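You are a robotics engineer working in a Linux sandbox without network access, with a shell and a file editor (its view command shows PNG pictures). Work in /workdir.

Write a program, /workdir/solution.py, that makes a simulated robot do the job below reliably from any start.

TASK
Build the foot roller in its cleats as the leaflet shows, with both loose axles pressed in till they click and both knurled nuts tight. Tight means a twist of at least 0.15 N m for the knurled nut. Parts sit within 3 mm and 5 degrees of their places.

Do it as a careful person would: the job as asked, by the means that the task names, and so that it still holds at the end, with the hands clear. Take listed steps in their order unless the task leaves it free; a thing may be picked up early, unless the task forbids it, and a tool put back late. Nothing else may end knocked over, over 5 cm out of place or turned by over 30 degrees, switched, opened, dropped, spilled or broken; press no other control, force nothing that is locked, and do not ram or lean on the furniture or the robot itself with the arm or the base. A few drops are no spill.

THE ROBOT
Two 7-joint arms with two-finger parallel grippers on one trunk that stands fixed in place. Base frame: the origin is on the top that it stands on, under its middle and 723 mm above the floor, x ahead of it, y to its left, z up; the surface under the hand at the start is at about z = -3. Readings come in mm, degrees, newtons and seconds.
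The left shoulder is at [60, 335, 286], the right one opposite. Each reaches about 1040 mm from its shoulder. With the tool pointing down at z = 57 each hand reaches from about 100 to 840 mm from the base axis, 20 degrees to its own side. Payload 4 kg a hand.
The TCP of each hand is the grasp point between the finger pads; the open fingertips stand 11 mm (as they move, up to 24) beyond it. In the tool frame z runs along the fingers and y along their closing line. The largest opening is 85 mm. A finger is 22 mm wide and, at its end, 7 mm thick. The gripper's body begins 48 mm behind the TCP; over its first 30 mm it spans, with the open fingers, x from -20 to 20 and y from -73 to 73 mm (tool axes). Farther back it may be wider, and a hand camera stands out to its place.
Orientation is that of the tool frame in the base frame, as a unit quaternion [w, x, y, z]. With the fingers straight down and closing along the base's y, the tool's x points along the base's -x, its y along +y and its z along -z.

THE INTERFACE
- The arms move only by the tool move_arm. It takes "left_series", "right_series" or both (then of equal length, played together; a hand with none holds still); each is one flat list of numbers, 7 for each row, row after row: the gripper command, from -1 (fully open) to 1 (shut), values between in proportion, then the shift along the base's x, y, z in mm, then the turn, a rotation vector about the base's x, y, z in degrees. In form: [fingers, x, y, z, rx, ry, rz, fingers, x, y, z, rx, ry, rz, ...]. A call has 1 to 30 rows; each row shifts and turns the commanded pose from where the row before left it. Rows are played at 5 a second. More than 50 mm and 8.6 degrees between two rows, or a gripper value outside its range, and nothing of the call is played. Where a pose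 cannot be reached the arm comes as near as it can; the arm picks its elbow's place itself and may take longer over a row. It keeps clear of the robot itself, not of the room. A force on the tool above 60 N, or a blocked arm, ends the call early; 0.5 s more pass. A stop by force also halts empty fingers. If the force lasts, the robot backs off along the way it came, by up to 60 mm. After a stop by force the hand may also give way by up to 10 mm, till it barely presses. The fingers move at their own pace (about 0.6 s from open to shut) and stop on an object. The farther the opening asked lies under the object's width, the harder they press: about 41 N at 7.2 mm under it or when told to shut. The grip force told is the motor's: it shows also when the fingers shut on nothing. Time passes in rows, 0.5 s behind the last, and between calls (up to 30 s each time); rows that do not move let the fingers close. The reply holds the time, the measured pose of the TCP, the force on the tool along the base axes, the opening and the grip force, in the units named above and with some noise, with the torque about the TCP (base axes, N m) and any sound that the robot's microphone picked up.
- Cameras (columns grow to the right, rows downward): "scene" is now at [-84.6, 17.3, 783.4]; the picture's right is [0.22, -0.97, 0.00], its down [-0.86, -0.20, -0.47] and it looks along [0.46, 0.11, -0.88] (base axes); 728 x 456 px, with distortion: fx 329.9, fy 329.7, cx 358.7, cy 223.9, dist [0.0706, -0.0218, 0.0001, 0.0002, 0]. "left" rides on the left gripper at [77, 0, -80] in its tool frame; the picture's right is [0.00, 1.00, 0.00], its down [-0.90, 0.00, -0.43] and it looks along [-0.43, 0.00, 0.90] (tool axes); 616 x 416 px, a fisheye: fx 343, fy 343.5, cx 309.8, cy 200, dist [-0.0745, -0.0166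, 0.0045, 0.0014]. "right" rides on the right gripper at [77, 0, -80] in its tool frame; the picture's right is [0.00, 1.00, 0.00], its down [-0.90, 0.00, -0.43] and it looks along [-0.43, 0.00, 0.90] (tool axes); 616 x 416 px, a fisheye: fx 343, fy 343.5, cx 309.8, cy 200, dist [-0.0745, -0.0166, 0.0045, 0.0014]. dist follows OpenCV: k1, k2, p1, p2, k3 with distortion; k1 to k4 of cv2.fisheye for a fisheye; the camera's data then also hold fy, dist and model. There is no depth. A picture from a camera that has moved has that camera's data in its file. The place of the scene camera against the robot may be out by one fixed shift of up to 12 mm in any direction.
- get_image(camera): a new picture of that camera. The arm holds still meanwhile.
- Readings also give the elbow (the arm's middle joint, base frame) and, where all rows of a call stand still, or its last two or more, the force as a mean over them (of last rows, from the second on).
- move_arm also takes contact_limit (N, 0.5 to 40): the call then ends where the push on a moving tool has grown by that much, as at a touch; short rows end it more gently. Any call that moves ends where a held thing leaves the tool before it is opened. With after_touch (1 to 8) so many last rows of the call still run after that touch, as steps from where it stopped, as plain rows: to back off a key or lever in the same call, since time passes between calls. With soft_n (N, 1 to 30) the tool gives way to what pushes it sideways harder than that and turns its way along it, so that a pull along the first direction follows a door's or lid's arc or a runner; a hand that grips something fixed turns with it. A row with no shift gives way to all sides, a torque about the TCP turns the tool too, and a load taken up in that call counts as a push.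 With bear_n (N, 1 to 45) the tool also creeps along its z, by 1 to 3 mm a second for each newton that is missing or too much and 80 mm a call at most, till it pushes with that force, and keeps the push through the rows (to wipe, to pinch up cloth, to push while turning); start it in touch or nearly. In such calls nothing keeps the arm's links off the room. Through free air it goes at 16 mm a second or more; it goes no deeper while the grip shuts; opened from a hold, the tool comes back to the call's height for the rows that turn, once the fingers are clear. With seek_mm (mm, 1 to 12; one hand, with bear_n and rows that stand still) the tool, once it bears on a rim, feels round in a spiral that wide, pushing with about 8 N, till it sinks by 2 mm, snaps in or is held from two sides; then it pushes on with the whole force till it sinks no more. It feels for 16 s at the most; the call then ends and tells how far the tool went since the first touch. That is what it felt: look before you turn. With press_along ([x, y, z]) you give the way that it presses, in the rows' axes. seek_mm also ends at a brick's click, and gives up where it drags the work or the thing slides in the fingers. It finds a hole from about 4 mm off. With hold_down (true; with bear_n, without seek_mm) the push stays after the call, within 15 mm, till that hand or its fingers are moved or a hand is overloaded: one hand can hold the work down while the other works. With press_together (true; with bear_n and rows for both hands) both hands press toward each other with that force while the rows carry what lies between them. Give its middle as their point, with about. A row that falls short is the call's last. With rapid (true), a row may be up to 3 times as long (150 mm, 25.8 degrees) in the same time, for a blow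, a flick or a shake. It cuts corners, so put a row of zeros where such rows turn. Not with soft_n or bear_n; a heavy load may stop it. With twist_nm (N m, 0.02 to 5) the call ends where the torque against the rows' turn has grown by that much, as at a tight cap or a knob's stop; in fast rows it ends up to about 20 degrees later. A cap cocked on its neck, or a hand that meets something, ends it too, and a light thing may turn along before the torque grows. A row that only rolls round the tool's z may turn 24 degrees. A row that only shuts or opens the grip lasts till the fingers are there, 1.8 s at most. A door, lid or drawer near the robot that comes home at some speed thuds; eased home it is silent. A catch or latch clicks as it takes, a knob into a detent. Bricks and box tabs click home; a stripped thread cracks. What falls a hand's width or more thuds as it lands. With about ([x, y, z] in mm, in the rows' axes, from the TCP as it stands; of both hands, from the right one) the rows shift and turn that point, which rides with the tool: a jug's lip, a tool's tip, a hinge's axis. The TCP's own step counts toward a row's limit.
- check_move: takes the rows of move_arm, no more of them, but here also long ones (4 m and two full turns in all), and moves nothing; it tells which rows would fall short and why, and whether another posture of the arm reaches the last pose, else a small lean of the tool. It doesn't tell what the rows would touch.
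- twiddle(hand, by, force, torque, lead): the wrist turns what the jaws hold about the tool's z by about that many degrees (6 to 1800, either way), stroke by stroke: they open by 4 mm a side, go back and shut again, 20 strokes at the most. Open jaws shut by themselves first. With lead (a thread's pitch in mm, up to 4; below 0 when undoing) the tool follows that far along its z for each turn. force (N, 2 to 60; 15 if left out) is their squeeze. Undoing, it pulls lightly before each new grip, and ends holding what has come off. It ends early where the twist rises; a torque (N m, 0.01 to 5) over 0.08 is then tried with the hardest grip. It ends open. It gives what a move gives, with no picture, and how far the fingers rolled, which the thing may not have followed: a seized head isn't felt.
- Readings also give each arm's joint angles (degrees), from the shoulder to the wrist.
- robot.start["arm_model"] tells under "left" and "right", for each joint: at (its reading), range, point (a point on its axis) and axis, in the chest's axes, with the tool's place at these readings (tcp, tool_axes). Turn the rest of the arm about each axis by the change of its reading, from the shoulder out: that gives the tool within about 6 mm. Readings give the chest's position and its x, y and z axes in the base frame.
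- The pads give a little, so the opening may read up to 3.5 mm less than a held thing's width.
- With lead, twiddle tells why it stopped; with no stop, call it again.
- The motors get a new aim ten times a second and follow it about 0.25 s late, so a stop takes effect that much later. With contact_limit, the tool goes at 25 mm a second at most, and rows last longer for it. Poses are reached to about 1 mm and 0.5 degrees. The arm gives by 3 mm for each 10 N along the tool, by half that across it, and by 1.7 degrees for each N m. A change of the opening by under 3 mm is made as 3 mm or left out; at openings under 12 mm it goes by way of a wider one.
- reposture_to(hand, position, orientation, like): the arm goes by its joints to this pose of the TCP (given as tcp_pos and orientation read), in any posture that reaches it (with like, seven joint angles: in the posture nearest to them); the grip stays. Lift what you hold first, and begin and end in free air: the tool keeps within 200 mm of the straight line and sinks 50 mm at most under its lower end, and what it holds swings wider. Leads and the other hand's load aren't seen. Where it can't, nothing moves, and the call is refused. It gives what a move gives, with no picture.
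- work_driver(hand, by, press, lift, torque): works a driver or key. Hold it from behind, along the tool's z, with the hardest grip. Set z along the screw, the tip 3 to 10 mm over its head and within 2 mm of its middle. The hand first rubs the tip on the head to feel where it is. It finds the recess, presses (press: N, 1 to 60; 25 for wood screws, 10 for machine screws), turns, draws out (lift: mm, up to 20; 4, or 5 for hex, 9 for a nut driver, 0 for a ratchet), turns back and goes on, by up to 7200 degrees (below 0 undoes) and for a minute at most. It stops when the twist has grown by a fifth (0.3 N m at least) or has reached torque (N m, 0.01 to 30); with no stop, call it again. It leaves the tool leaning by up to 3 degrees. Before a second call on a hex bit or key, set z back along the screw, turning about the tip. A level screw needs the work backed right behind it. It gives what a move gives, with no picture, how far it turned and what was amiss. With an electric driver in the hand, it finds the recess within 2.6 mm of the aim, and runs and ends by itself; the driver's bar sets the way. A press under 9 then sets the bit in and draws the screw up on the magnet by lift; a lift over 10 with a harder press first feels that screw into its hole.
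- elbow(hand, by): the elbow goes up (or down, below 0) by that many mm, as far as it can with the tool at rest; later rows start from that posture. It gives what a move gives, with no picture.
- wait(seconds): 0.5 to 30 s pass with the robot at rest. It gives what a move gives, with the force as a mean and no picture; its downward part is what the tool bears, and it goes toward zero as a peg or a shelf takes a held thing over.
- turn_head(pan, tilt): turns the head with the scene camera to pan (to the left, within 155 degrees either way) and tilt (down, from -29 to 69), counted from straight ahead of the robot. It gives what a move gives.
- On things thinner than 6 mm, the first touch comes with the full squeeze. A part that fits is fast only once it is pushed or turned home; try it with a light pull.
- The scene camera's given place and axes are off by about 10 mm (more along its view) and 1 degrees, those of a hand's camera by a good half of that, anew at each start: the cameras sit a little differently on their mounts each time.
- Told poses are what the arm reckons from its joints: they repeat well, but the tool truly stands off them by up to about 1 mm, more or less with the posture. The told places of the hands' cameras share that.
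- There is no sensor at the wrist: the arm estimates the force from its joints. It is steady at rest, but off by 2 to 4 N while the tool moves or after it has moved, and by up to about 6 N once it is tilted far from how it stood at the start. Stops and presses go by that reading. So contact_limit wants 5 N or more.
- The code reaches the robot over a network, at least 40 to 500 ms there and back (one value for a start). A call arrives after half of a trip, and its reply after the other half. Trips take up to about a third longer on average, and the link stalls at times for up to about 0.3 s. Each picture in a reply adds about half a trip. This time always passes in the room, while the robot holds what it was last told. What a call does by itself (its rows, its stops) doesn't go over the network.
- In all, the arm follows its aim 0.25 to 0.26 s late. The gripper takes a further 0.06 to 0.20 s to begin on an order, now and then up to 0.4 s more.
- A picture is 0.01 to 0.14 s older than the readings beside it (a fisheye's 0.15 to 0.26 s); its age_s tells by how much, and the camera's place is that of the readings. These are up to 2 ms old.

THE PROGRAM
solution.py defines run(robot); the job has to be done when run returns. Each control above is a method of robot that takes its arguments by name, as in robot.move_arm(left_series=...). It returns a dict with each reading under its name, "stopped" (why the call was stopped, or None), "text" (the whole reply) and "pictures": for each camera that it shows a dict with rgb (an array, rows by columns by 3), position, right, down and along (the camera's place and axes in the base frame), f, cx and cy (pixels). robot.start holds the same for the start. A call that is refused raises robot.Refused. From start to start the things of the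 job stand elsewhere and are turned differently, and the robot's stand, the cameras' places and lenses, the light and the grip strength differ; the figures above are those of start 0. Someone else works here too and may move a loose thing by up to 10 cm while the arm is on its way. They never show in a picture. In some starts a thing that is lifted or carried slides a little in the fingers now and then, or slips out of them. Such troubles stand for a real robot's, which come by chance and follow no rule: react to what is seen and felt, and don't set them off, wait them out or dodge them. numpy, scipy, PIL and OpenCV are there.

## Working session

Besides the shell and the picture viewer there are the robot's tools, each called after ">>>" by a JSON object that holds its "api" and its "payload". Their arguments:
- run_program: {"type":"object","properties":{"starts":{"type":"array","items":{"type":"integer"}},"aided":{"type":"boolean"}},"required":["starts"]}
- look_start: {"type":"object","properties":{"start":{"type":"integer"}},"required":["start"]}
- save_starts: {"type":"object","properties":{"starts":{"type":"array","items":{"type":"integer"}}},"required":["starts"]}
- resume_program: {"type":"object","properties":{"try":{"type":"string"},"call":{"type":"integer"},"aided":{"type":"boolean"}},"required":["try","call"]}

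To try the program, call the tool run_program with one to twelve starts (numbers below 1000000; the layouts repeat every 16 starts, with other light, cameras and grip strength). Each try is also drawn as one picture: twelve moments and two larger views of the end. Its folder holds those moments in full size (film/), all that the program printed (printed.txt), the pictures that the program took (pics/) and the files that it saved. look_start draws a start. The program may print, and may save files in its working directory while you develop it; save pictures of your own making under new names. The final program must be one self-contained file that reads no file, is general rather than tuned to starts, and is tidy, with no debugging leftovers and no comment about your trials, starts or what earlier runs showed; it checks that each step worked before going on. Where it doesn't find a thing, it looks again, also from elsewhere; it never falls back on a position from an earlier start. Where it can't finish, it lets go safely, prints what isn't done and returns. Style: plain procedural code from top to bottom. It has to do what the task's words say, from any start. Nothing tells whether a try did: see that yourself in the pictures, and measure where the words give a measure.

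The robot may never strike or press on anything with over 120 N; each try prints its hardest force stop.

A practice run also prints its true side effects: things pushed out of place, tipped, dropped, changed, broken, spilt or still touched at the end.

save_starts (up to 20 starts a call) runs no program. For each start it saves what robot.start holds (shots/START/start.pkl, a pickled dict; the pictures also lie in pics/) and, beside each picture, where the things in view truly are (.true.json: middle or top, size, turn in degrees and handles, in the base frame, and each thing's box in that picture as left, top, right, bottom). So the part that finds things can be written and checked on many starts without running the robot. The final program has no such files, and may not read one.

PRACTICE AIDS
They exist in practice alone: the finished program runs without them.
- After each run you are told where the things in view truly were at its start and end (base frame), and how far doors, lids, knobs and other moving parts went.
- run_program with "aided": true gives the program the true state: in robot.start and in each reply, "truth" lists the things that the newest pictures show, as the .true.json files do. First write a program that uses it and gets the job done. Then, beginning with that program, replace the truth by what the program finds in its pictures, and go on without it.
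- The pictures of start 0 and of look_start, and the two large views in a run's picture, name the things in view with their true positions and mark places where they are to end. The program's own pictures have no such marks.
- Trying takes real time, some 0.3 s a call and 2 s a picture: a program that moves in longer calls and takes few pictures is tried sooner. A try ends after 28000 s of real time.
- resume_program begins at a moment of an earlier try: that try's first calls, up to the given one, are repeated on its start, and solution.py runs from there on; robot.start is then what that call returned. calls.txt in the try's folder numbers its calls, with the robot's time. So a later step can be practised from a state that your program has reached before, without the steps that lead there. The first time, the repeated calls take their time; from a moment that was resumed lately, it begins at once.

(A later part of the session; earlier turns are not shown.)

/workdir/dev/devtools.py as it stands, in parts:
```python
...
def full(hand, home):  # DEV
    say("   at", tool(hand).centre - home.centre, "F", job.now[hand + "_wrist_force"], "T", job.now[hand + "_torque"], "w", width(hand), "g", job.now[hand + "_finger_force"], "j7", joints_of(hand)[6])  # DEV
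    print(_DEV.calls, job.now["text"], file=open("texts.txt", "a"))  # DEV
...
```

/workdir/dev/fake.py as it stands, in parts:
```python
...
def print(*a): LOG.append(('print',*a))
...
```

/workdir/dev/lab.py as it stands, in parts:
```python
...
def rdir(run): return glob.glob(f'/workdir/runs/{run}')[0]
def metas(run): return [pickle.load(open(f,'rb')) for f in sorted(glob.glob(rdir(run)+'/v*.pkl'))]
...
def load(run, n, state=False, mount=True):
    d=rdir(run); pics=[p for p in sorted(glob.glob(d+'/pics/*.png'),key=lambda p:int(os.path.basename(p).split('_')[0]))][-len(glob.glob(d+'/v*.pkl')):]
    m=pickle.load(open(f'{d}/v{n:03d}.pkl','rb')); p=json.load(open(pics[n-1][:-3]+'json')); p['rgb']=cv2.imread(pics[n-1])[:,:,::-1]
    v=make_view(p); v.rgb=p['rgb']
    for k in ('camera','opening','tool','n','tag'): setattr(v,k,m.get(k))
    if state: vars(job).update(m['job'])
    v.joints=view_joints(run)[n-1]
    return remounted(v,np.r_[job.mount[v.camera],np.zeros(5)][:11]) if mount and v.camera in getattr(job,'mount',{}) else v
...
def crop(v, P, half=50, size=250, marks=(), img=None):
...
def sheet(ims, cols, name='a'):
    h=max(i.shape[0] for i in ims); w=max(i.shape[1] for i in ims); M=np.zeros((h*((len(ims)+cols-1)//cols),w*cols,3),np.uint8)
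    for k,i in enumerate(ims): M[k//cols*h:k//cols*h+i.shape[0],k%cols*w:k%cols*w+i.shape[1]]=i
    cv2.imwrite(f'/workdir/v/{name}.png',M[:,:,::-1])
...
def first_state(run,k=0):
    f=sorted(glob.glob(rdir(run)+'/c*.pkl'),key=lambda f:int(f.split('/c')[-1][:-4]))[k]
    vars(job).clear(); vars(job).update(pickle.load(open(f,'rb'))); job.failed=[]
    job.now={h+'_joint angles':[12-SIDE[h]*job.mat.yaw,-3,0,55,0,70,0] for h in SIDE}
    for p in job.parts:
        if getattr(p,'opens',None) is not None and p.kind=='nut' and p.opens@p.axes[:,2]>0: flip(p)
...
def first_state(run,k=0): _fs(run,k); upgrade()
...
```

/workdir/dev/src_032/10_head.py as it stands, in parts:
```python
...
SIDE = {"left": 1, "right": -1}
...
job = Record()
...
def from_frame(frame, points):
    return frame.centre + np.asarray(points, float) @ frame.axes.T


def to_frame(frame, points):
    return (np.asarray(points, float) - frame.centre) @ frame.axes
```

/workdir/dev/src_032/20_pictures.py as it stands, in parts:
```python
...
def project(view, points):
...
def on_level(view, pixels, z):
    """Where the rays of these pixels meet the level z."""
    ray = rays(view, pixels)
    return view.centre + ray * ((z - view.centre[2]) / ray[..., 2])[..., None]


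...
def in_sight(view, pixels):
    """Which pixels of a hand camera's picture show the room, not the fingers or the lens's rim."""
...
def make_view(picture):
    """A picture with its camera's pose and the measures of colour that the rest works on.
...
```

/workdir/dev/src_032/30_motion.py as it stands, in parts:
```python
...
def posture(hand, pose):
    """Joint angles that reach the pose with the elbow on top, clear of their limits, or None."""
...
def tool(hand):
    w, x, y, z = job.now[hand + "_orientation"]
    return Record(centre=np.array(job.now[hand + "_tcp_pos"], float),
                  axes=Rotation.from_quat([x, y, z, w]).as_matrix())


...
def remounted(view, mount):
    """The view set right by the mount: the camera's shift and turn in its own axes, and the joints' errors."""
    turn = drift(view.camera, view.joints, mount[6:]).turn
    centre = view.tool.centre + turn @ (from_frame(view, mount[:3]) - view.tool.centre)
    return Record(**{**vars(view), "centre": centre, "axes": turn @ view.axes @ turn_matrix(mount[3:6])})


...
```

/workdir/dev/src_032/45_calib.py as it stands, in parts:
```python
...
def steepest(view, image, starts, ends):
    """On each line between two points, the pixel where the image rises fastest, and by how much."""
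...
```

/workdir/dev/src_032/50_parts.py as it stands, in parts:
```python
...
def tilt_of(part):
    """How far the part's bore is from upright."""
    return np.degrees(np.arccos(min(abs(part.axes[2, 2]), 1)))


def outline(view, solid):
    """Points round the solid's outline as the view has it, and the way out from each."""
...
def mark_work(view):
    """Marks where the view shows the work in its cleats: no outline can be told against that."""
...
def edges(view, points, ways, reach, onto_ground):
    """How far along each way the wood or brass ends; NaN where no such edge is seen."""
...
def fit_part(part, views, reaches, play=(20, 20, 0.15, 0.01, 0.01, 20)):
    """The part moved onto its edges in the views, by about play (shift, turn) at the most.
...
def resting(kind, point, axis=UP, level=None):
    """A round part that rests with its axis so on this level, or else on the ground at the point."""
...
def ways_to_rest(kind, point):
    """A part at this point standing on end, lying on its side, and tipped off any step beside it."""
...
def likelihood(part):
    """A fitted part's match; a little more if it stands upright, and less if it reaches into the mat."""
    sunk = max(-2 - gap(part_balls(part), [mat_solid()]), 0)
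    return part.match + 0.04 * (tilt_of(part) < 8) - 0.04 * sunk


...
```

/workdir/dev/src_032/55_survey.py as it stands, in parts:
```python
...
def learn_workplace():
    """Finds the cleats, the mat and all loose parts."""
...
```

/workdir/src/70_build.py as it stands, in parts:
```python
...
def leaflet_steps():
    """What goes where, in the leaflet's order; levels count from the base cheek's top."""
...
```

```bash
cd /workdir && ls runs/035_start75/pics/*.png | xargs -n1 basename | sort -n | tr '\n' ' '; cat runs/035_start75/pics/006_left.json; cat dev/t_learn.py; sed -n '1,30p' runs/035_start75/calls.txt | tr '\n' ';'
```

```text
000_left.png 000_right.png 000_scene.png 006_left.png 009_left.png 013_left.png 019_left.png 024_left.png 027_left.png 031_left.png 034_left.png 038_left.png 041_left.png 045_left.png 048_left.png 056_right.png 060_right.png 066_right.png 075_right.png 081_right.png 085_right.png 088_right.png 092_right.png 095_right.png 098_right.png 102_right.png 105_right.png 110_right.png 133_right.png 158_left.png 171_left.png 175_left.png 178_left.png 181_left.png 184_left.png 187_left.png 191_left.png 194_left.png 197_left.png 200_left.png 203_left.png 206_left.png 210_left.png 213_left.png 216_left.png 219_left.png 222_left.png 232_left.png 235_left.png 238_left.png 243_left.png 259_right.png 279_left.png 292_left.png 295_left.png 298_left.png 301_left.png 304_left.png 307_left.png 310_left.png 317_right.png 320_right.png 323_right.png 326_right.png 329_right.png 332_right.png 339_left.png 342_left.png 345_left.png 348_left.png 351_left.png 354_left.png 358_left.png 361_left.png 364_left.png 367_left.png 370_left.png 373_left.png 376_left.png 379_left.png 386_left.png 389_left.png 392_left.png 396_left.png 413_right.png 432_left.png 444_left.png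 460_right.png 481_left.png 492_left.png 495_left.png 498_left.png 501_left.png 504_left.png 507_left.png 513_right.png 516_right.png 519_right.png 522_right.png 525_right.png 529_right.png 532_right.png 535_right.png 543_left.png 549_left.png 552_left.png 555_left.png 559_left.png 572_left.png 587_left.png 599_left.png 602_left.png 605_left.png 608_left.png 611_left.png 614_left.png 620_right.png 624_right.png 627_right.png 630_right.png 633_right.png 636_right.png 639_right.png 642_right.png 645_right.png 648_right.png 651_right.png 654_right.png 657_right.png 664_left.png 667_left.png 670_left.png 673_left.png 676_left.png 679_left.png 682_left.png 685_left.png 688_left.png 691_left.png 695_left.png 704_left.png 708_left.png 711_left.png 714_left.png 717_left.png 720_left.png 726_right.png 729_right.png 732_right.png 735_right.png 738_right.png 741_right.png 745_right.png 748_right.png 752_right.png 755_right.png 758_right.png 761_right.png 764_right.png 770_left.png 773_left.png 776_left.png 779_left.png 782_left.png 785_left.png 789_left.png 792_left.png 795_left.png 799_left.png 802_left.png 805_left.png 808_left.png 814_right.png 817_right.png 820_right.png 823_right.png 826_right.png 829_right.png 836_left.png 839_left.png 842_left.png 845_left.png 849_left.png 852_left.png 855_left.png 858_left.png 861_left.png 864_left.png 870_right.png 873_right.png 876_right.png 879_right.png 882_right.png 885_right.png 892_left.png 895_left.png 898_left.png 901_left.png 905_left.png 908_left.png 911_left.png 914_left.png 917_left.png 920_left.png 926_right.png 929_right.png 932_right.png 935_right.png 938_right.png 941_right.png 948_left.png 951_left.png 954_left.png 957_left.png 961_left.png {"position": [414.5, 216.0, 305.2], "right": [-0.9727, 0.2318, 0.0003], "down": [0.2091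, 0.8772, 0.4322], "along": [0.0999, 0.4204, -0.9018], "f": 343.0, "cx": 309.8, "cy": 200.0, "fy": 343.5, "dist": [-0.0745, -0.0166, 0.0045, 0.0014], "model": "fisheye", "age_s": 0.214}# offline: recalibrate from recorded views, and find the parts
exec(open('/workdir/dev/lab.py').read())
def say(*a): pass
runs=[os.path.basename(d) for d in sorted(glob.glob('/workdir/runs/02[246]_*')) if os.path.exists(d+'/v024.pkl')]
for run in sys.argv[2:] or runs[int(sys.argv[1])::2]:
    first_state(run); M=metas(run); old=job.parts; oldbase=job.base; cl=job.top['right'].centre.copy(); start=int(run.split('start')[1])
    def find_workplace(): return job.base.centre.copy()
    def calibrate(hand,cleats):
        V=[load(run,m['n'],mount=False) for m in M if m['camera']==hand and m['tag'] in('cal','survey')]
        S=[(v,base_holes(v,cl)) for v in V]; S=[s for s in S if s[1] is not None]
        fit=fit_mount(hand,S,cl); job.mount[hand]=fit.mount; job.doubts.append(round(float(fit.doubt),2))
        job.top[hand]=Record(centre=(fit.near+fit.far)/2,axes=about_z(heading(fit.far-fit.near)),scale=length(fit.far-fit.near)/52)
        return [v for v in V if v.tag=='survey']
    job.doubts=[]; job.sockets=[]; learn_workplace()
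    T=[t for t in truth(start) if any(w in SIZES for w in t['name'].split()) and length(np.array(t['centre'])-oldbase.centre)>20] if start<60 else []
    line=run[4:]+f' doubt {job.doubts} dbase {job.base.centre-oldbase.centre}'
    for P in (old,job.parts):
        E=np.array([min((p.centre-t['centre'] for p in P),key=length) for t in T]).reshape(-1,3); E=E[length(E)<15]
        line+=f" | n {len(P)} match {np.mean([p.match for p in P if p.kind in('fluted','grooved','nut')]):.2f} axles {np.array([p.match for p in P if p.kind=='axle'])}"
        if len(E): line+=f" xy {np.sqrt((E[:,:2]**2).sum(1).mean()):.1f} z {E[:,2].mean():.1f}"
    print(line,flush=True)
1 2.8 s reposture_to;2 3.8 s reposture_to;3 17.0 s reposture_to;4 17.7 s move_arm;5 17.8 s get_image;6 19.8 s move_arm;7 20.6 s move_arm;8 20.7 s get_image;9 22.5 s move_arm;10 23.3 s move_arm;11 23.4 s get_image;12 30.3 s reposture_to;13 36.5 s reposture_to;14 37.3 s move_arm;15 37.3 s get_image;16 39.9 s reposture_to;17 42.2 s reposture_to;18 42.9 s move_arm;19 43.0 s get_image;20 45.0 s move_arm;21 45.8 s move_arm;22 45.9 s get_image;23 50.6 s reposture_to;24 51.3 s move_arm;25 51.4 s get_image;26 53.2 s move_arm;27 54.0 s move_arm;28 54.1 s get_image;29 58.4 s reposture_to;30 59.2 s move_arm;
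```

>>> {"api": "save_starts", "payload": {"starts": [75,80]}}

```text
shots/75: start.pkl, pics/000_scene.true.json, pics/000_right.true.json, pics/000_left.true.json
shots/80: start.pkl, pics/000_scene.true.json, pics/000_right.true.json, pics/000_left.true.json
```

```bash
cd /workdir && cat > dev/clean.py <<'E'
# offline access to tries of the clean build (no logs)
exec(open('/workdir/dev/lab.py').read())
import re
def cpics(run): return [(int(os.path.basename(p).split('_')[0]),p) for p in sorted(glob.glob(rdir(run)+'/pics/*.png'),key=lambda p:int(os.path.basename(p).split('_')[0])) if 'scene' not in p and '/000_' not in p]
def cload(run,n,mount=True,opening=85):
    f=dict(cpics(run))[n]; p=json.load(open(f[:-3]+'json')); p['rgb']=cv2.imread(f)[:,:,::-1]; v=make_view(p); v.rgb=p['rgb']; v.n=n
    v.camera='left' if 'left' in os.path.basename(f) else 'right'
    S=pickle.load(open(f"/workdir/shots/{run.split('start')[1]}/start.pkl",'rb')); keep=getattr(job,'now',None); job.now=S; t0=tool(v.camera); job.now=keep or S
    c0=make_view(S['pictures'][v.camera]); R=t0.axes.T@c0.axes; d=to_frame(t0,c0.centre)
    ax=v.axes@R.T; v.tool=Record(centre=v.centre-ax@d,axes=ax); v.opening=opening
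    v.joints=posture(v.camera,v.tool)
    if v.joints is None: v.joints=np.array([0,20,0,90,0,70,0.])
    return remounted(v,job.mount[v.camera]) if mount and v.camera in job.mount else v
def clearn(run):
    global view_of_cleats, views_of_half
    vars(job).clear(); job.now=pickle.load(open(f"/workdir/shots/{run.split('start')[1]}/start.pkl",'rb'))
    job.aim={h:tool(h) for h in SIDE}; job.opening=dict.fromkeys(SIDE,85); job.held,job.parked=dict.fromkeys(SIDE),dict.fromkeys(SIDE,False)
    job.mount,job.top,job.parts,job.sockets,job.faults={}, {}, [], [], []; job.steps,job.heard,job.red_limit=leaflet_steps(),"",0.04; job.failed=[]
    q=[n for n,_ in cpics(run)]
    view_of_cleats=lambda *a: cload(run,q.pop(0))
    views_of_half=lambda *a: [cload(run,q.pop(0)) for _ in range(6)]
    learn_workplace(); return q
E
cat > /tmp/a.py <<'E'
exec(open('/workdir/dev/clean.py').read())
run='035_start75'
q=clearn(run); print('red',job.red_limit)
pickle.dump({k:v for k,v in vars(job).items()},open('/tmp/job75.pkl','wb'))
for n in q:
    v=cload(run,n); print(n,v.camera[0],v.tool.centre.round(),end=' | ')
E
python3 /tmp/a.py
```

```text
mount [ 4.52 -1.37 -2.61  0.52  0.8  -0.7  -0.    0.05  0.02  0.02 -0.1 ] holes [244.6  280.18 295.04 287.67  22.49] worst [0.13 0.16 0.16 0.14 0.31 0.11 0.22 0.34 0.29] pitch 50.99 yaw 8.44
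   doubt 1.52 [6, 9, 13, 19, 24, 27, 34, 38, 48]
mount [-0.42  5.01 -5.36 -0.14 -0.51  0.1   0.01  0.02 -0.    0.03 -0.02] holes [246.05 280.06 296.49 287.45  22.82] worst [0.18 0.07 0.21 0.29 0.08 0.15 0.14 0.08 0.1 ] pitch 50.98 yaw 8.34
   doubt 1.24 [56, 60, 66, 75, 81, 85, 92, 95, 105]
scale 0.98 mat [310.02 221.24   6.97] [156.13 401.85] left-right [-1.45  0.17  0.  ]
   socket 0.71 axle 0.51 5
   socket 0.75 axle 0.53 5
   long cheek [255.14 385.65  15.49] [-0.   -0.03  1.  ] 0.68
   hues [-0.06 -0.06 -0.04 -0.04 -0.04 -0.04 -0.03 -0.01  0.22  0.22  0.24  0.24  0.25  0.25  0.25  0.26] 0.1
   seen axle [456.02 -30.87  74.13] match  grow  hue  tilt 0.0 [0. 0. 1.] 
   seen axle [445.33  42.16  74.13] match  grow  hue  tilt 0.0 [0. 0. 1.] 
   seen cheek [255.14 385.65  14.81] match  grow  hue  tilt 0.0  
   seen nut [359.42 637.02  16.88] match 0.87 grow -0.71 hue 0.21 tilt 0.0 [ 0. -0.  1.] [-0.99 -0.96 -0.9  -0.73 -0.7  -0.62]
   seen grooved [ 449.51 -142.74   24.53] match 0.85 grow 0.2 hue 0.24 tilt 0.0  
   seen grooved [223.83  -3.89  24.55] match 0.81 grow 0.15 hue 0.24 tilt 0.0  
   seen grooved [219.28  75.4   24.57] match 0.77 grow 0.13 hue 0.24 tilt 0.0  
   seen grooved [347.32  76.83  24.53] match 0.76 grow 0.25 hue 0.24 tilt 0.0  
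   seen nut [501.96 -93.48  16.7 ] match 0.7 grow -0.31 hue 0.26 tilt 0.0 [-0.  0.  1.] [-0.98 -0.97 -0.83 -0.69 -0.37]
   seen grooved [286.83 184.56  24.56] match 0.67 grow 0.22 hue 0.23 tilt 0.0  
   seen grooved [222.93 197.46  24.61] match 0.67 grow 0.25 hue 0.22 tilt 0.0  
   seen fluted [427.11 596.26  13.8 ] match 0.65 grow -0.01 hue -0.03 tilt 36.0  
   seen fluted [188.45 678.42  10.02] match 0.63 grow -0.28 hue -0.05 tilt 90.0  
   seen fluted [317.65 536.58  20.44] match 0.62 grow 0.14 hue -0.06 tilt 0.0  
   seen fluted [178.71 532.81  20.45] match 0.56 grow 0.19 hue -0.04 tilt 0.0  
   seen fluted [188.72 465.18  20.41] match 0.5 grow 0.16 hue -0.04 tilt 0.0  
   seen fluted [316.14 466.66  20.45] match 0.49 grow 0.16 hue -0.04 tilt 0.0  
   seen fluted [415.1  512.44  20.33] match 0.47 grow 0.13 hue -0.01 tilt 0.0  
   seen fluted [260.45 635.86  13.91] match 0.27 grow -0.67 hue -0.04 tilt 36.0  
red 0.1035019388416496
110 r [445.  42. 191.] | 133 r [456. -31. 191.] | 158 l [316. 467.  94.] | 171 l [246. 474. 160.] | 175 l [161. 562. 147.] | 178 l [ 98. 487. 178.] | 181 l [206. 370. 178.] | 184 l [490. 524. 146.] | 187 l [387. 610. 146.] | 191 l [327. 500. 145.] | 194 l [416. 412. 146.] | 197 l [502. 608. 140.] | 200 l [398. 693. 139.] | 203 l [339. 583. 139.] | 206 l [428. 495. 140.] | 210 l [335. 647. 139.] | 213 l [232. 733. 139.] | 216 l [172. 623. 140.] | 219 l [261. 535. 139.] | 222 l [264. 690. 136.] | 232 l [127. 681. 135.] | 235 l [101. 665. 135.] | 238 l [189. 577. 136.] | 243 l [192. 467.  89.] | 259 r [377. 199.  95.] | 279 l [317. 537.  95.] | 292 l [179. 534.  89.] | 295 l [370. 301. 293.] | 298 l [184. 274. 307.] | 301 l [177. 445. 293.] | 304 l [345. 469. 293.] | 307 l [340. 640. 293.] | 310 l [189. 638. 293.] | 317 r [391. 162. 293.] | 320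 r [223. 137. 293.] | 323 r [247. -30. 293.] | 326 r [416.  -5. 293.] | 329 r [ 460. -171.  293.] | 332 r [ 314. -212.  293.] | 339 l [222. 424. 180.] | 342 l [325. 511. 146.] | 345 l [221. 596. 146.] | 348 l [128. 482. 178.] | 351 l [217. 393. 179.] | 354 l [490. 524. 146.] | 358 l [386. 610. 146.] | 361 l [327. 500. 146.] | 364 l [416. 411. 147.] | 367 l [503. 607. 140.] | 370 l [399. 694. 140.] | 373 l [339. 584. 139.] | 376 l [428. 495. 139.] | 379 l [264. 689. 135.] | 386 l [127. 681. 136.] | 389 l [100. 665. 136.] | 392 l [189. 577. 136.] | 396 l [247. 499.  88.] | 413 r [378. 199.  95.] | 432 l [414. 513.  95.] | 444 l [433. 597.  79.] | 460 r [378. 199.  96.] | 481 l [189. 678.  74.] | 492 l [370. 301. 293.] | 495 l [184. 274. 307.] | 498 l [177. 444. 293.] | 501 l [345. 469. 293.] | 504 l [341. 640. 292.] | 507 l [189. 638. 292.] | 513 r [391. 162. 292.] | 516 r [223. 137. 293.] | 519 r [247. -30. 293.] | 522 r [415.  -6. 293.] | 525 r [ 460. -171.  292.] | 529 r [ 315. -213.  293.] | 532 r [309. 196. 176.] | 535 r [259. 189. 175.] | 543 l [264. 689. 136.] | 549 l [127. 681. 136.] | 552 l [101. 665. 136.] | 555 l [190. 577. 135.] | 559 l [189. 677.  74.] | 572 l [201. 576.  89.] | 587 l [377. 199.  94.] | 599 l [370. 301. 293.] | 602 l [184. 274. 307.] | 605 l [177. 444. 293.] | 608 l [345. 469. 293.] | 611 l [340. 640. 293.] | 614 l [189. 638. 293.] | 620 r [391. 162. 293.] | 624 r [222. 137. 293.] | 627 r [247. -31. 293.] | 630 r [415.  -5. 293.] | 633 r [ 459. -171.  293.] | 636 r [ 315. -212.  293.] | 639 r [260. 189. 176.] | 642 r [447. 120. 293.] | 645 r [280.  96. 293.] | 648 r [304. -73. 293.] | 651 r [471. -48. 293.] | 654 r [ 516. -213.  293.] | 657 r [ 371. -255.  293.] | 664 l [413. 358. 293.] | 667 l [244. 333. 292.] | 670 l [219. 501. 293.] | 673 l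 [387. 526. 292.] | 676 l [382. 697. 293.] | 679 l [231. 695. 293.] | 682 l [335. 645. 140.] | 685 l [232. 731. 141.] | 688 l [172. 622. 141.] | 691 l [262. 533. 140.] | 695 l [259. 640.  82.] | 704 l [313. 343. 293.] | 708 l [178. 315. 307.] | 711 l [120. 486. 293.] | 714 l [288. 512. 293.] | 717 l [283. 682. 293.] | 720 l [132. 680. 293.] | 726 r [349. 106. 293.] | 729 r [180.  80. 293.] | 732 r [187. -90. 307.] | 735 r [372. -62. 293.] | 738 r [ 417. -227.  293.] | 741 r [ 273. -269.  293.] | 745 r [259. 189. 175.] | 748 r [391. 163. 293.] | 752 r [222. 138. 293.] | 755 r [247. -31. 293.] | 758 r [415.  -6. 293.] | 761 r [ 460. -171.  293.] | 764 r [ 314. -213.  293.] | 770 l [370. 301. 293.] | 773 l [184. 273. 307.] | 776 l [177. 444. 293.] | 779 l [346. 470. 292.] | 782 l [340. 640. 293.] | 785 l [188. 638. 293.] | 789 l [259. 189. 175.] | 792 l [412. 358. 293.] | 795 l [244. 333. 292.] | 799 l [219. 502. 293.] | 802 l [387. 526. 293.] | 805 l [382. 697. 292.] | 808 l [231. 695. 292.] | 814 r [447. 120. 293.] | 817 r [280.  95. 293.] | 820 r [305. -73. 293.] | 823 r [473. -47. 293.] | 826 r [ 517. -213.  293.] | 829 r [ 372. -255.  293.] | 836 l [336. 646. 140.] | 839 l [232. 732. 140.] | 842 l [173. 622. 140.] | 845 l [261. 534. 141.] | 849 l [313. 343. 293.] | 852 l [177. 315. 307.] | 855 l [120. 487. 293.] | 858 l [288. 512. 293.] | 861 l [284. 683. 293.] | 864 l [132. 680. 293.] | 870 r [349. 106. 293.] | 873 r [180.  81. 293.] | 876 r [187. -90. 307.] | 879 r [373. -62. 293.] | 882 r [ 418. -228.  293.] | 885 r [ 272. -269.  293.] | 892 l [335. 645. 136.] | 895 l [231. 731. 136.] | 898 l [172. 621. 136.] | 901 l [261. 533. 136.] | 905 l [370. 301. 292.] | 908 l [184. 273. 307.] | 911 l [178. 444. 293.] | 914 l [346. 469. 293.] | 917 l [341. 640. 293.] | 920 l [189.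 638. 293.] | 926 r [390. 162. 293.] | 929 r [223. 137. 293.] | 932 r [247. -31. 293.] | 935 r [416.  -6. 293.] | 938 r [ 460. -171.  293.] | 941 r [ 315. -212.  292.] | 948 l [336. 647. 140.] | 951 l [232. 733. 140.] | 954 l [173. 623. 140.] | 957 l [261. 535. 140.] | 961 l [259. 644.  79.] | 
```

```bash
cd /workdir && cat > /tmp/b.py <<'E'
exec(open('/workdir/dev/clean.py').read())
run='035_start75'
vars(job).update(pickle.load(open('/tmp/job75.pkl','rb')))
P=np.array([260.6,633.3,20.3])
V=[mark_work(cload(run,n)) for n in (682,685,688,691)]
p=fit_part(resting('fluted',P),V,(8,5,3,2)); print(p.centre,p.match,p.grow)
ims=[]
for v in V:
    pts,ways=outline(v,p); e=edges(v,pts,ways,2,True); ok=~np.isnan(e)
    ims.append(crop(v,P,55,300,[(pts[~ok],(255,0,255)),(pts[ok]+e[ok,None]*ways[ok],(0,255,0))]))
for v in V: ims.append(crop(v,P,55,300,img=cv2.applyColorMap(np.clip(v.warmth*200+50,0,255).astype(np.uint8),cv2.COLORMAP_JET)[:,:,::-1]))
for v in V: ims.append(crop(v,P,55,300,img=cv2.applyColorMap(np.clip(v.tint*5+50,0,255).astype(np.uint8),cv2.COLORMAP_JET)[:,:,::-1]))
sheet(ims,4)
for part in ways_to_rest('fluted',P):
    f=fit_part(part,V,(8,5,3,2)); print(f.centre,round(tilt_of(f)),round(f.match,2),round(getattr(f,'grow',0),2),round(likelihood(f),2))
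E
python3 /tmp/b.py
```

```text
[261.88 632.62   6.54] 0.25448028673835127 0.16342054224879798
[261.88 632.62   6.54] 0 0.25 0.16 0.19
[260.89 629.39   9.94] 90 0.18 -0.35 0.08
[259.93 633.38   9.95] 90 0.3 -1.01 0.24
[259.27 634.03   9.96] 90 0.2 -0.75 0.18
[262.06 632.51   9.98] 90 0.18 -0.29 0.18
[259.61 631.54   9.95] 90 0.17 -0.85 0.05
[260.4  632.09   9.96] 90 0.27 -1.09 0.17
[261.99 632.85  12.5 ] 26 0.23 -0.99 0.2
[262.24 633.3   13.83] 36 0.0 -1.26 0.0
[262.4  632.81  14.51] 46 0.0 -1.32 0.0
[262.21 632.97  14.53] 56 0.25 -1.13 0.23
```

View /workdir/v/a.png

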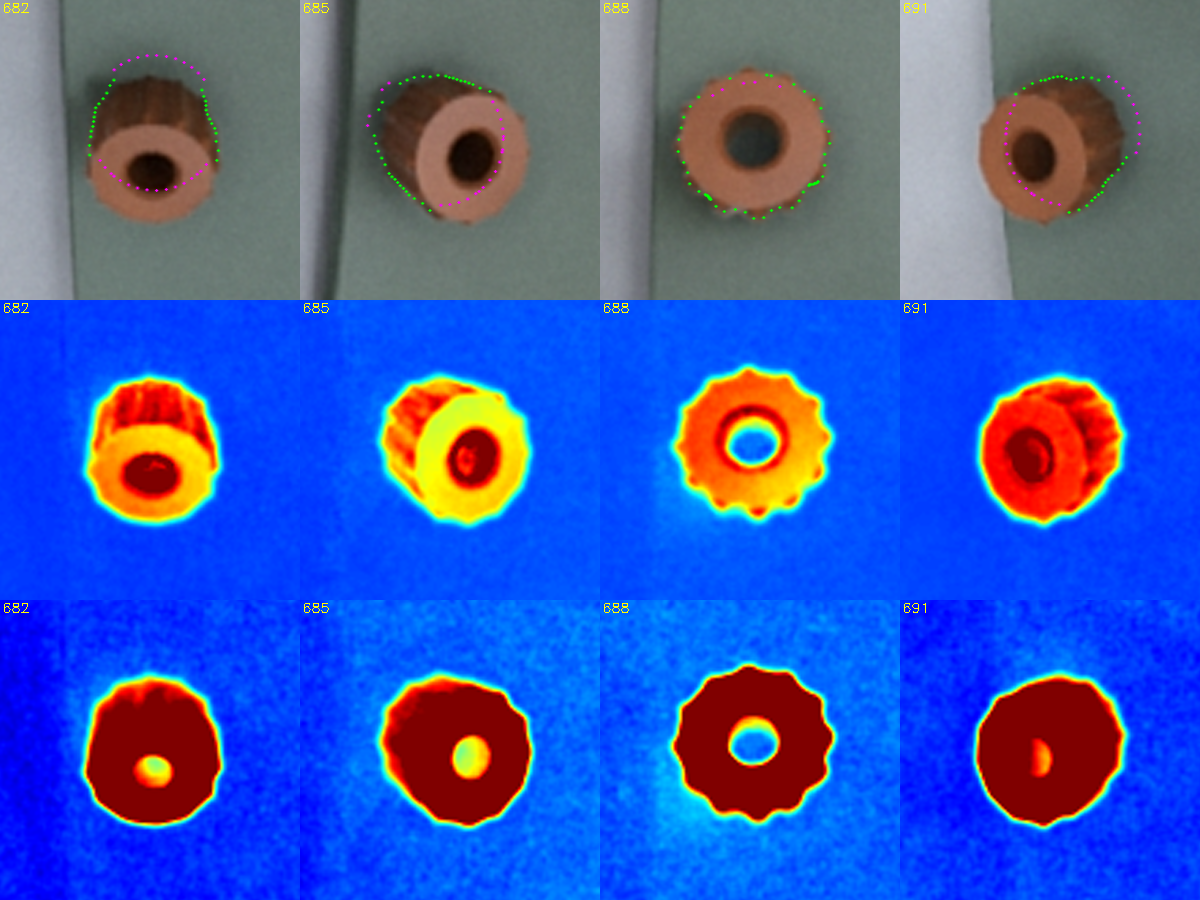

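```bash
cd /workdir && cat > /tmp/c.py <<'E'
exec(open('/workdir/dev/clean.py').read())
def say(*a): pass
runs=[os.path.basename(d) for d in sorted(glob.glob('/workdir/runs/02[1246]_*')+glob.glob('/workdir/runs/032_*'),key=lambda d:int(d.split('start')[1])%16) if os.path.exists(d+'/v024.pkl')]
for run in runs:
    M=metas(run); rough=M[0]['job']['mat']; first_state(run)
    print(run,int(run.split('start')[1])%16,'s',round(job.scale,3),'half',job.mat.half,job.mat.half/job.scale,'rough',rough.half,'base in mat',to_frame(job.mat,job.base.centre)[:2]/job.scale)
E
python3 /tmp/c.py; python3 - <<'E'
import json
for t in json.load(open('/workdir/shots/75/pics/000_scene.true.json'))['things']: print(t['name'],t.get('centre'),t.get('size'))
E
```

```text
022_start32 0 s 0.96 half [152.58 411.45] [158.95 428.61] rough [156.64 420.41] base in mat [-30.47  49.42]
024_start64 0 s 0.96 half [153.13 412.23] [159.55 429.5 ] rough [154.06 416.59] base in mat [-30.3  50.3]
032_start48 0 s 0.959 half [152.92 411.76] [159.39 429.21] rough [157.38 426.02] base in mat [-30.09  49.42]
024_start65 1 s 0.999 half [159.34 428.22] [159.51 428.69] rough [168.  442.5] base in mat [-30.28  50.55]
021_start17 1 s 0.997 half [158.92 428.98] [159.42 430.34] rough [162.  436.5] base in mat [-30.47  50.74]
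022_start33 1 s 1.0 half [159.15 427.93] [159.2  428.07] rough [162. 432.] base in mat [-30.44  49.97]
032_start49 1 s 0.998 half [159.33 428.33] [159.69 429.31] rough [162.36 433.95] base in mat [-30.35  50.11]
021_start18 2 s 0.996 half [158.89 427.7 ] [159.57 429.53] rough [159.18 424.72] base in mat [-30.22  50.09]
022_start18 2 s 0.996 half [158.95 427.83] [159.57 429.52] rough [159.18 424.72] base in mat [-30.14  50.01]
024_start66 2 s 0.995 half [158.55 426.73] [159.41 429.04] rough [157.25 418.32] base in mat [-30.58  50.17]
022_start34 2 s 0.996 half [158.76 427.12] [159.37 428.77] rough [158.53 419.62] base in mat [-30.19  49.79]
021_start19 3 s 0.95 half [151.   407.15] [159.03 428.79] rough [153.9 409.7] base in mat [-30.31  49.9 ]
024_start67 3 s 0.95 half [151.37 407.65] [159.41 429.31] rough [152.79 403.65] base in mat [-30.43  49.78]
026_start35 3 s 0.95 half [151.52 407.51] [159.55 429.12] rough [153.47 407.44] base in mat [-30.22  49.86]
026_start36 4 s 0.937 half [149.28 401.75] [159.34 428.82] rough [147.49 394.26] base in mat [-30.35  49.73]
024_start68 4 s 0.936 half [149.04 401.36] [159.2 428.7] rough [149.77 399.44] base in mat [-30.34  50.01]
021_start20 4 s 0.936 half [149.31 401.32] [159.6  428.98] rough [152.37 409.86] base in mat [-30.22  49.77]
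021_start5 5 s 0.927 half [147.76 398.06] [159.46 429.57] rough [155.35 410.41] base in mat [-30.28  50.56]
024_start69 5 s 0.927 half [147.51 397.18] [159.05 428.25] rough [153.01 407.45] base in mat [-30.24  50.29]
026_start37 5 s 0.926 half [147.22 396.99] [159.03 428.85] rough [155.47 410.98] base in mat [-30.11  49.74]
024_start70 6 s 0.927 half [147.5  397.92] [159.18 429.4 ] rough [147.45 396.79] base in mat [-30.3   49.85]
021_start6 6 s 0.928 half [147.56 397.29] [158.99 428.05] rough [152.8  401.57] base in mat [-30.49  49.49]
026_start38 6 s 0.927 half [148.09 397.64] [159.8  429.09] rough [148.44 400.35] base in mat [-30.42  49.82]
022_start23 7 s 0.956 half [152.29 409.4 ] [159.3  428.24] rough [153.31 406.72] base in mat [-30.84  49.25]
026_start39 7 s 0.955 half [152.19 409.9 ] [159.31 429.05] rough [160.74 423.19] base in mat [-30.35  49.74]
021_start7 7 s 0.956 half [152.46 410.67] [159.44 429.47] rough [159.34 418.69] base in mat [-29.71  49.79]
026_start40 8 s 0.942 half [149.87 403.66] [159.11 428.56] rough [156.51 410.74] base in mat [-30.61  50.06]
021_start8 8 s 0.941 half [149.85 403.07] [159.2  428.23] rough [148.83 396.03] base in mat [-30.41  50.19]
026_start41 9 s 0.983 half [156.71 419.93] [159.42 427.18] rough [161.97 429.55] base in mat [-30.79  49.16]
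022_start25 9 s 0.98 half [156.19 420.72] [159.45 429.5 ] rough [160.04 426.6 ] base in mat [-30.48  49.81]
032_start41 9 s 0.979 half [156.19 419.91] [159.46 428.7 ] rough [161.97 429.55] base in mat [-30.05  49.8 ]
026_start42 10 s 0.98 half [155.93 420.76] [159.18 429.54] rough [160.1  422.17] base in mat [-30.38  49.55]
021_start10 10 s 0.98 half [155.99 420.31] [159.14 428.8 ] rough [155.9  419.79] base in mat [-30.22  49.35]
022_start26 10 s 0.98 half [156.02 420.37] [159.28 429.14] rough [164.05 432.71] base in mat [-30.7   49.54]
021_start11 11 s 0.981 half [156.44 420.96] [159.48 429.13] rough [158.88 421.13] base in mat [-30.53  50.02]
032_start43 11 s 0.979 half [155.85 420.42] [159.17 429.38] rough [157.68 417.79] base in mat [-30.33  50.04]
022_start12 12 s 0.937 half [149.58 402.38] [159.63 429.41] rough [154.5 414. ] base in mat [-30.13  49.97]
024_start60 12 s 0.936 half [149.16 401.89] [159.33 429.3 ] rough [151.5 409.5] base in mat [-30.46  50.39]
021_start12 12 s 0.937 half [149.47 402.32] [159.57 429.52] rough [154.5 414. ] base in mat [-30.34  50.02]
022_start28 12 s 0.938 half [149.49 402.37] [159.46 429.18] rough [155.49 413.82] base in mat [-30.57  49.97]
032_start44 12 s 0.938 half [149.35 402.03] [159.26 428.71] rough [153.04 410.1 ] base in mat [-30.46  50.5 ]
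022_start29 13 s 0.972 half [154.82 417.02] [159.3  429.07] rough [158.08 413.54] base in mat [-30.53  49.49]
024_start29 13 s 0.971 half [154.84 416.95] [159.4  429.23] rough [158.08 413.54] base in mat [-30.56  49.28]
024_start61 13 s 0.971 half [154.92 417.47] [159.5  429.81] rough [165.68 430.76] base in mat [-30.52  49.76]
021_start13 13 s 0.971 half [154.68 416.63] [159.28 429.03] rough [160.7 427.9] base in mat [-30.76  49.71]
032_start45 13 s 0.971 half [154.81 417.52] [159.42 429.95] rough [161.34 427.75] base in mat [-30.01  49.54]
024_start62 14 s 0.993 half [158.49 426.3 ] [159.63 429.37] rough [171.64 445.6 ] base in mat [-31.18  50.31]
022_start30 14 s 0.993 half [158.05 425.95] [159.16 428.94] rough [161.78 430.32] base in mat [-30.3   50.37]
032_start46 14 s 0.993 half [158.1  426.41] [159.29 429.62] rough [166.48 440.38] base in mat [-30.41  50.1 ]
024_start63 15 s 0.944 half [150.39 405.5 ] [159.23 429.33] rough [148.85 398.61] base in mat [-30.09  49.79]
022_start31 15 s 0.944 half [150.39 405.55] [159.27 429.5 ] rough [155.02 410.99] base in mat [-30.43  49.29]
032_start47 15 s 0.944 half [149.98 404.8 ] [158.87 428.81] rough [150.47 399.79] base in mat [-30.5   49.63]
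fluted roller [317.0, 466.0, 20.0] [35.0, 34.0, 26.0]
fluted roller [180.0, 533.0, 20.0] [35.0, 34.0, 26.0]
fluted roller [190.0, 465.0, 20.0] [35.0, 34.0, 26.0]
fluted roller [415.0, 512.0, 20.0] [35.0, 34.0, 26.0]
fluted roller [319.0, 536.0, 20.0] [35.0, 34.0, 26.0]
fluted roller [190.0, 677.0, 10.0] [35.0, 34.0, 26.0]
fluted roller [262.0, 633.0, 20.0] [35.0, 34.0, 26.0]
fluted roller [428.0, 596.0, 14.0] [35.0, 34.0, 26.0]
grooved roller [224.0, -4.0, 25.0] [35.0, 34.0, 35.0]
grooved roller [287.0, 184.0, 25.0] [35.0, 34.0, 35.0]
grooved roller [219.0, 75.0, 25.0] [35.0, 34.0, 35.0]
grooved roller [224.0, 197.0, 25.0] [35.0, 34.0, 35.0]
grooved roller [347.0, 77.0, 25.0] [35.0, 34.0, 35.0]
grooved roller [450.0, -143.0, 25.0] [35.0, 34.0, 35.0]
drilled cheek [256.0, 385.0, 15.0] [212.0, 47.0, 16.0]
wooden axle [445.0, 42.0, 74.0] [12.0, 12.0, 134.0]
```

View /workdir/shots/75/pics/000_scene.png

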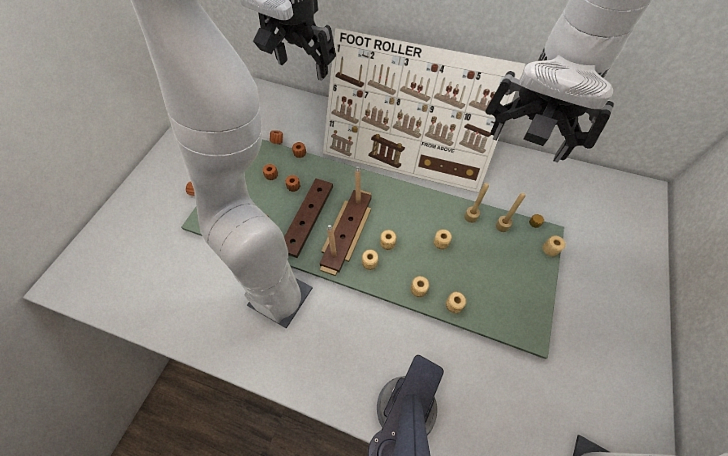

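```bash
cd /workdir && cat > /tmp/d.py <<'E'
exec(open('/workdir/dev/clean.py').read())
def say(*a): pass
old=measure_mat
def measure_mat(views):
    mat=job.mat; print('rough',mat.centre,mat.half,'left edge at',from_frame(mat,[0,mat.half[1],0]))
    true=from_frame(Record(centre=job.base.centre,axes=mat.axes),np.array([30,-50+429,-8])*job.scale); print('jig edge',true)
    line=from_frame(mat,np.c_[np.linspace(-0.8,0.8,40)*mat.half[0],np.full(40,mat.half[1]),np.zeros(40)]); out=mat.axes[:,1]
    for v in views:
        pts=line[in_sight(v,project(v,line+40*out))&in_sight(v,project(v,line-40*out))]
        if len(pts):
            px,r=steepest(v,cv2.GaussianBlur(v.greenness,(0,0),1.5),pts+40*out,pts-40*out)
            print(v.n,len(pts),round((v.centre-line[0])@out),((on_level(v,px,mat.centre[2])-true)@out).round()[::3])
    old(views)
clearn('035_start75')
E
python3 /tmp/d.py; grep -n "measure_mat\|steepest\|mat.half\|mat.centre" src/*.py | cut -c1-170
```

```text
rough [313.07 213.64   6.97] [158.66 392.09] left edge at [255.88 601.54   6.97]
jig edge [245.44 655.76   6.97]
31 22 -331 [-24. -39. -62. -41. -64. -37. -31. -24.]
34 40 -332 [-46. -17. -86. -17. -39. -50. -26. -39. -24. -56. -54. -84. -31. -39.]
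38 25 -163 [-30. -24. -95. -76. -75. -43. -61. -39. -24.]
41 21 -161 [-32. -39. -17. -51. -84. -22. -17.]
45 40 9 [-45. -21. -33. -53. -77. -53. -37. -41. -87. -91. -45. -69. -23. -59.]
48 40 27 [-45. -45. -83. -43. -73. -59. -29. -43. -35. -55. -37. -39. -23. -29.]
88 25 -465 [-17. -17. -41. -33. -93. -17. -17. -24. -17.]
92 38 -467 [-17. -92. -79. -17. -17. -17. -17. -41. -26. -17. -17. -17. -17.]
src/30_motion.py:118:    deep, wide = mat.half
src/30_motion.py:150:    return box(job.mat.centre - 50 * UP, job.mat.axes, [*job.mat.half, 50])
src/45_calib.py:3:def steepest(view, image, starts, ends):
src/45_calib.py:19:        rim, rises = steepest(view, view.red, centre + (radius - reach) * spokes,
src/45_calib.py:71:def measure_mat(views):
src/45_calib.py:74:    limits = np.array([-mat.half, mat.half])
src/45_calib.py:84:                    pixels, _ = steepest(view, cv2.GaussianBlur(view.greenness, (0, 0), 1.5),
src/45_calib.py:86:                    points = on_level(view, pixels, mat.centre[2])
src/45_calib.py:90:    mat.centre, mat.half = from_frame(mat, [*limits.mean(axis=0), 0]), (limits[1] - limits[0]) / 2
src/45_calib.py:95:    return box(from_frame(mat, [mat.half[0] + 205, 0, 62]), mat.axes @ about_y(30),
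src/50_parts.py:65:    pixels, level = project(view, points), job.mat.centre[2]
src/50_parts.py:124:    on_mat = (np.abs(to_frame(job.mat, points)[..., :2]) < job.mat.half).all(axis=-1)
src/50_parts.py:125:    return np.where(on_mat, job.mat.centre[2], job.table)
src/55_survey.py:12:            job.table = job.mat.centre[2] - MAT_THICKNESS
src/55_survey.py:14:            job.fixed = [box(job.mat.centre, job.mat.axes, [*job.mat.half, 160])]
src/55_survey.py:93:    mat.centre = np.array([*(mat.centre + job.base.centre - cleats)[:2], job.base.centre[2] - thickness / 2])
src/55_survey.py:95:    job.table = mat.centre[2] - MAT_THICKNESS * job.scale
src/55_survey.py:96:    measure_mat(views)
src/55_survey.py:102:    say("scale", job.scale, "mat", mat.centre, mat.half, "left-right", left.centre - right.centre)  # DEV
src/55_survey.py:103:    job.parts = find_parts(views, mat.centre, mat.half + 200)
src/55_survey.py:111:    job.parts = find_parts(views, job.mat.centre, job.mat.half + 200)
src/60_grasp.py:115:    deep, wide = job.mat.half - max(40, part.half[1] + 5)
```

```bash
cd /workdir && sed -n '80,190p' runs/035_start80/calls.txt | tr '\n' ';'; ls runs/035_start80/pics/*.png | xargs -n1 basename | sort -n | head -90 | tr '\n' ' '; ls runs/035_start80/film
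```

```text
80 171.2 s move_arm;81 171.6 s get_image;82 173.8 s move_arm;83 175.1 s move_arm;84 175.4 s get_image;85 177.7 s reposture_to;86 178.7 s move_arm;87 179.1 s get_image;88 192.6 s move_arm;89 195.7 s reposture_to;90 196.9 s move_arm;91 197.3 s get_image;92 199.0 s move_arm;93 202.6 s move_arm;94 204.3 s move_arm;95 205.9 s move_arm;96 209.9 s reposture_to;97 212.7 s reposture_to;98 215.4 s move_arm;99 218.4 s move_arm;100 219.7 s move_arm;101 222.8 s move_arm;102 224.3 s move_arm;103 226.3 s move_arm;104 228.2 s move_arm;105 229.2 s move_arm;106 232.5 s reposture_to;107 233.8 s move_arm;108 234.1 s get_image;109 235.8 s move_arm;110 239.4 s move_arm;111 241.1 s move_arm;112 242.7 s move_arm;113 248.8 s reposture_to;114 252.2 s reposture_to;115 254.9 s move_arm;116 272.9 s move_arm;117 274.0 s move_arm;118 277.1 s move_arm;119 278.3 s move_arm;120 281.4 s move_arm;121 282.9 s move_arm;122 284.3 s move_arm;123 285.4 s move_arm;124 286.4 s move_arm;125 289.4 s move_arm;126 292.5 s move_arm;127 293.7 s move_arm;128 296.8 s move_arm;129 298.2 s move_arm;130 299.7 s move_arm;131 300.8 s move_arm;132 301.9 s move_arm;133 304.6 s move_arm;134 307.7 s move_arm;135 308.9 s move_arm;136 312.0 s move_arm;137 313.4 s move_arm;138 315.0 s move_arm;139 316.1 s move_arm;140 317.1 s move_arm;141 318.2 s move_arm;142 319.3 s move_arm;143 322.6 s reposture_to;144 324.3 s reposture_to;145 326.3 s move_arm;146 327.4 s move_arm;147 328.4 s move_arm;148 328.8 s get_image;149 331.2 s move_arm;150 332.3 s move_arm;151 332.7 s get_image;152 335.7 s reposture_to;153 336.7 s move_arm;154 337.1 s get_image;155 339.8 s reposture_to;156 340.8 s move_arm;157 341.2 s get_image;158 343.4 s move_arm;159 344.5 s move_arm;160 344.9 s get_image;161 347.1 s reposture_to;162 348.2 s move_arm;163 348.5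 s get_image;164 352.9 s reposture_to;165 354.7 s reposture_to;166 359.0 s reposture_to;167 360.4 s reposture_to;168 361.4 s move_arm;169 361.8 s get_image;170 364.1 s move_arm;171 365.1 s move_arm;172 365.4 s get_image;173 369.2 s reposture_to;174 370.2 s move_arm;175 370.6 s get_image;176 372.9 s move_arm;177 373.9 s move_arm;178 374.3 s get_image;179 376.7 s move_arm;180 377.8 s move_arm;181 378.1 s get_image;182 380.4 s move_arm;183 381.4 s move_arm;184 381.8 s get_image;185 397.5 s reposture_to;186 398.6 s move_arm;187 398.9 s get_image;188 403.4 s move_arm;189 404.4 s move_arm;190 404.8 s get_image;000_left.png 000_right.png 000_scene.png 006_left.png 010_left.png 015_left.png 021_left.png 026_left.png 030_left.png 034_left.png 037_left.png 042_left.png 045_left.png 049_left.png 052_left.png 063_right.png 067_right.png 073_right.png 081_right.png 086_right.png 089_right.png 093_right.png 096_right.png 100_right.png 103_right.png 106_right.png 110_right.png 115_right.png 135_right.png 181_right.png 184_right.png 187_right.png 190_right.png 194_right.png 197_right.png 203_left.png 207_left.png 210_left.png 213_left.png 216_left.png 220_left.png 223_left.png 227_left.png 230_left.png 233_left.png 236_left.png 239_left.png 243_left.png 249_right.png 252_right.png 256_right.png 259_right.png 262_right.png 265_right.png 270_right.png 273_right.png 276_right.png 279_right.png 282_right.png 286_right.png 289_right.png 295_left.png 298_left.png 302_left.png 305_left.png 308_left.png 311_left.png 320_right.png 332_right.png 348_right.png 370_left.png 383_left.png 396_left.png 407_left.png 419_left.png 431_left.png 443_left.png 446_left.png 449_left.png 452_left.png 455_left.png 458_left.png 461_left.png 464_left.png 468_left.png 483_left.png 497_left.png 509_left.png 521_left.png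 534_left.png 00_0s.png
01_66s.png
02_118s.png
03_193s.png
04_308s.png
05_475s.png
06_724s.png
07_892s.png
08_1100s.png
09_1395s.png
10_1720s.png
11_2102s.png
```

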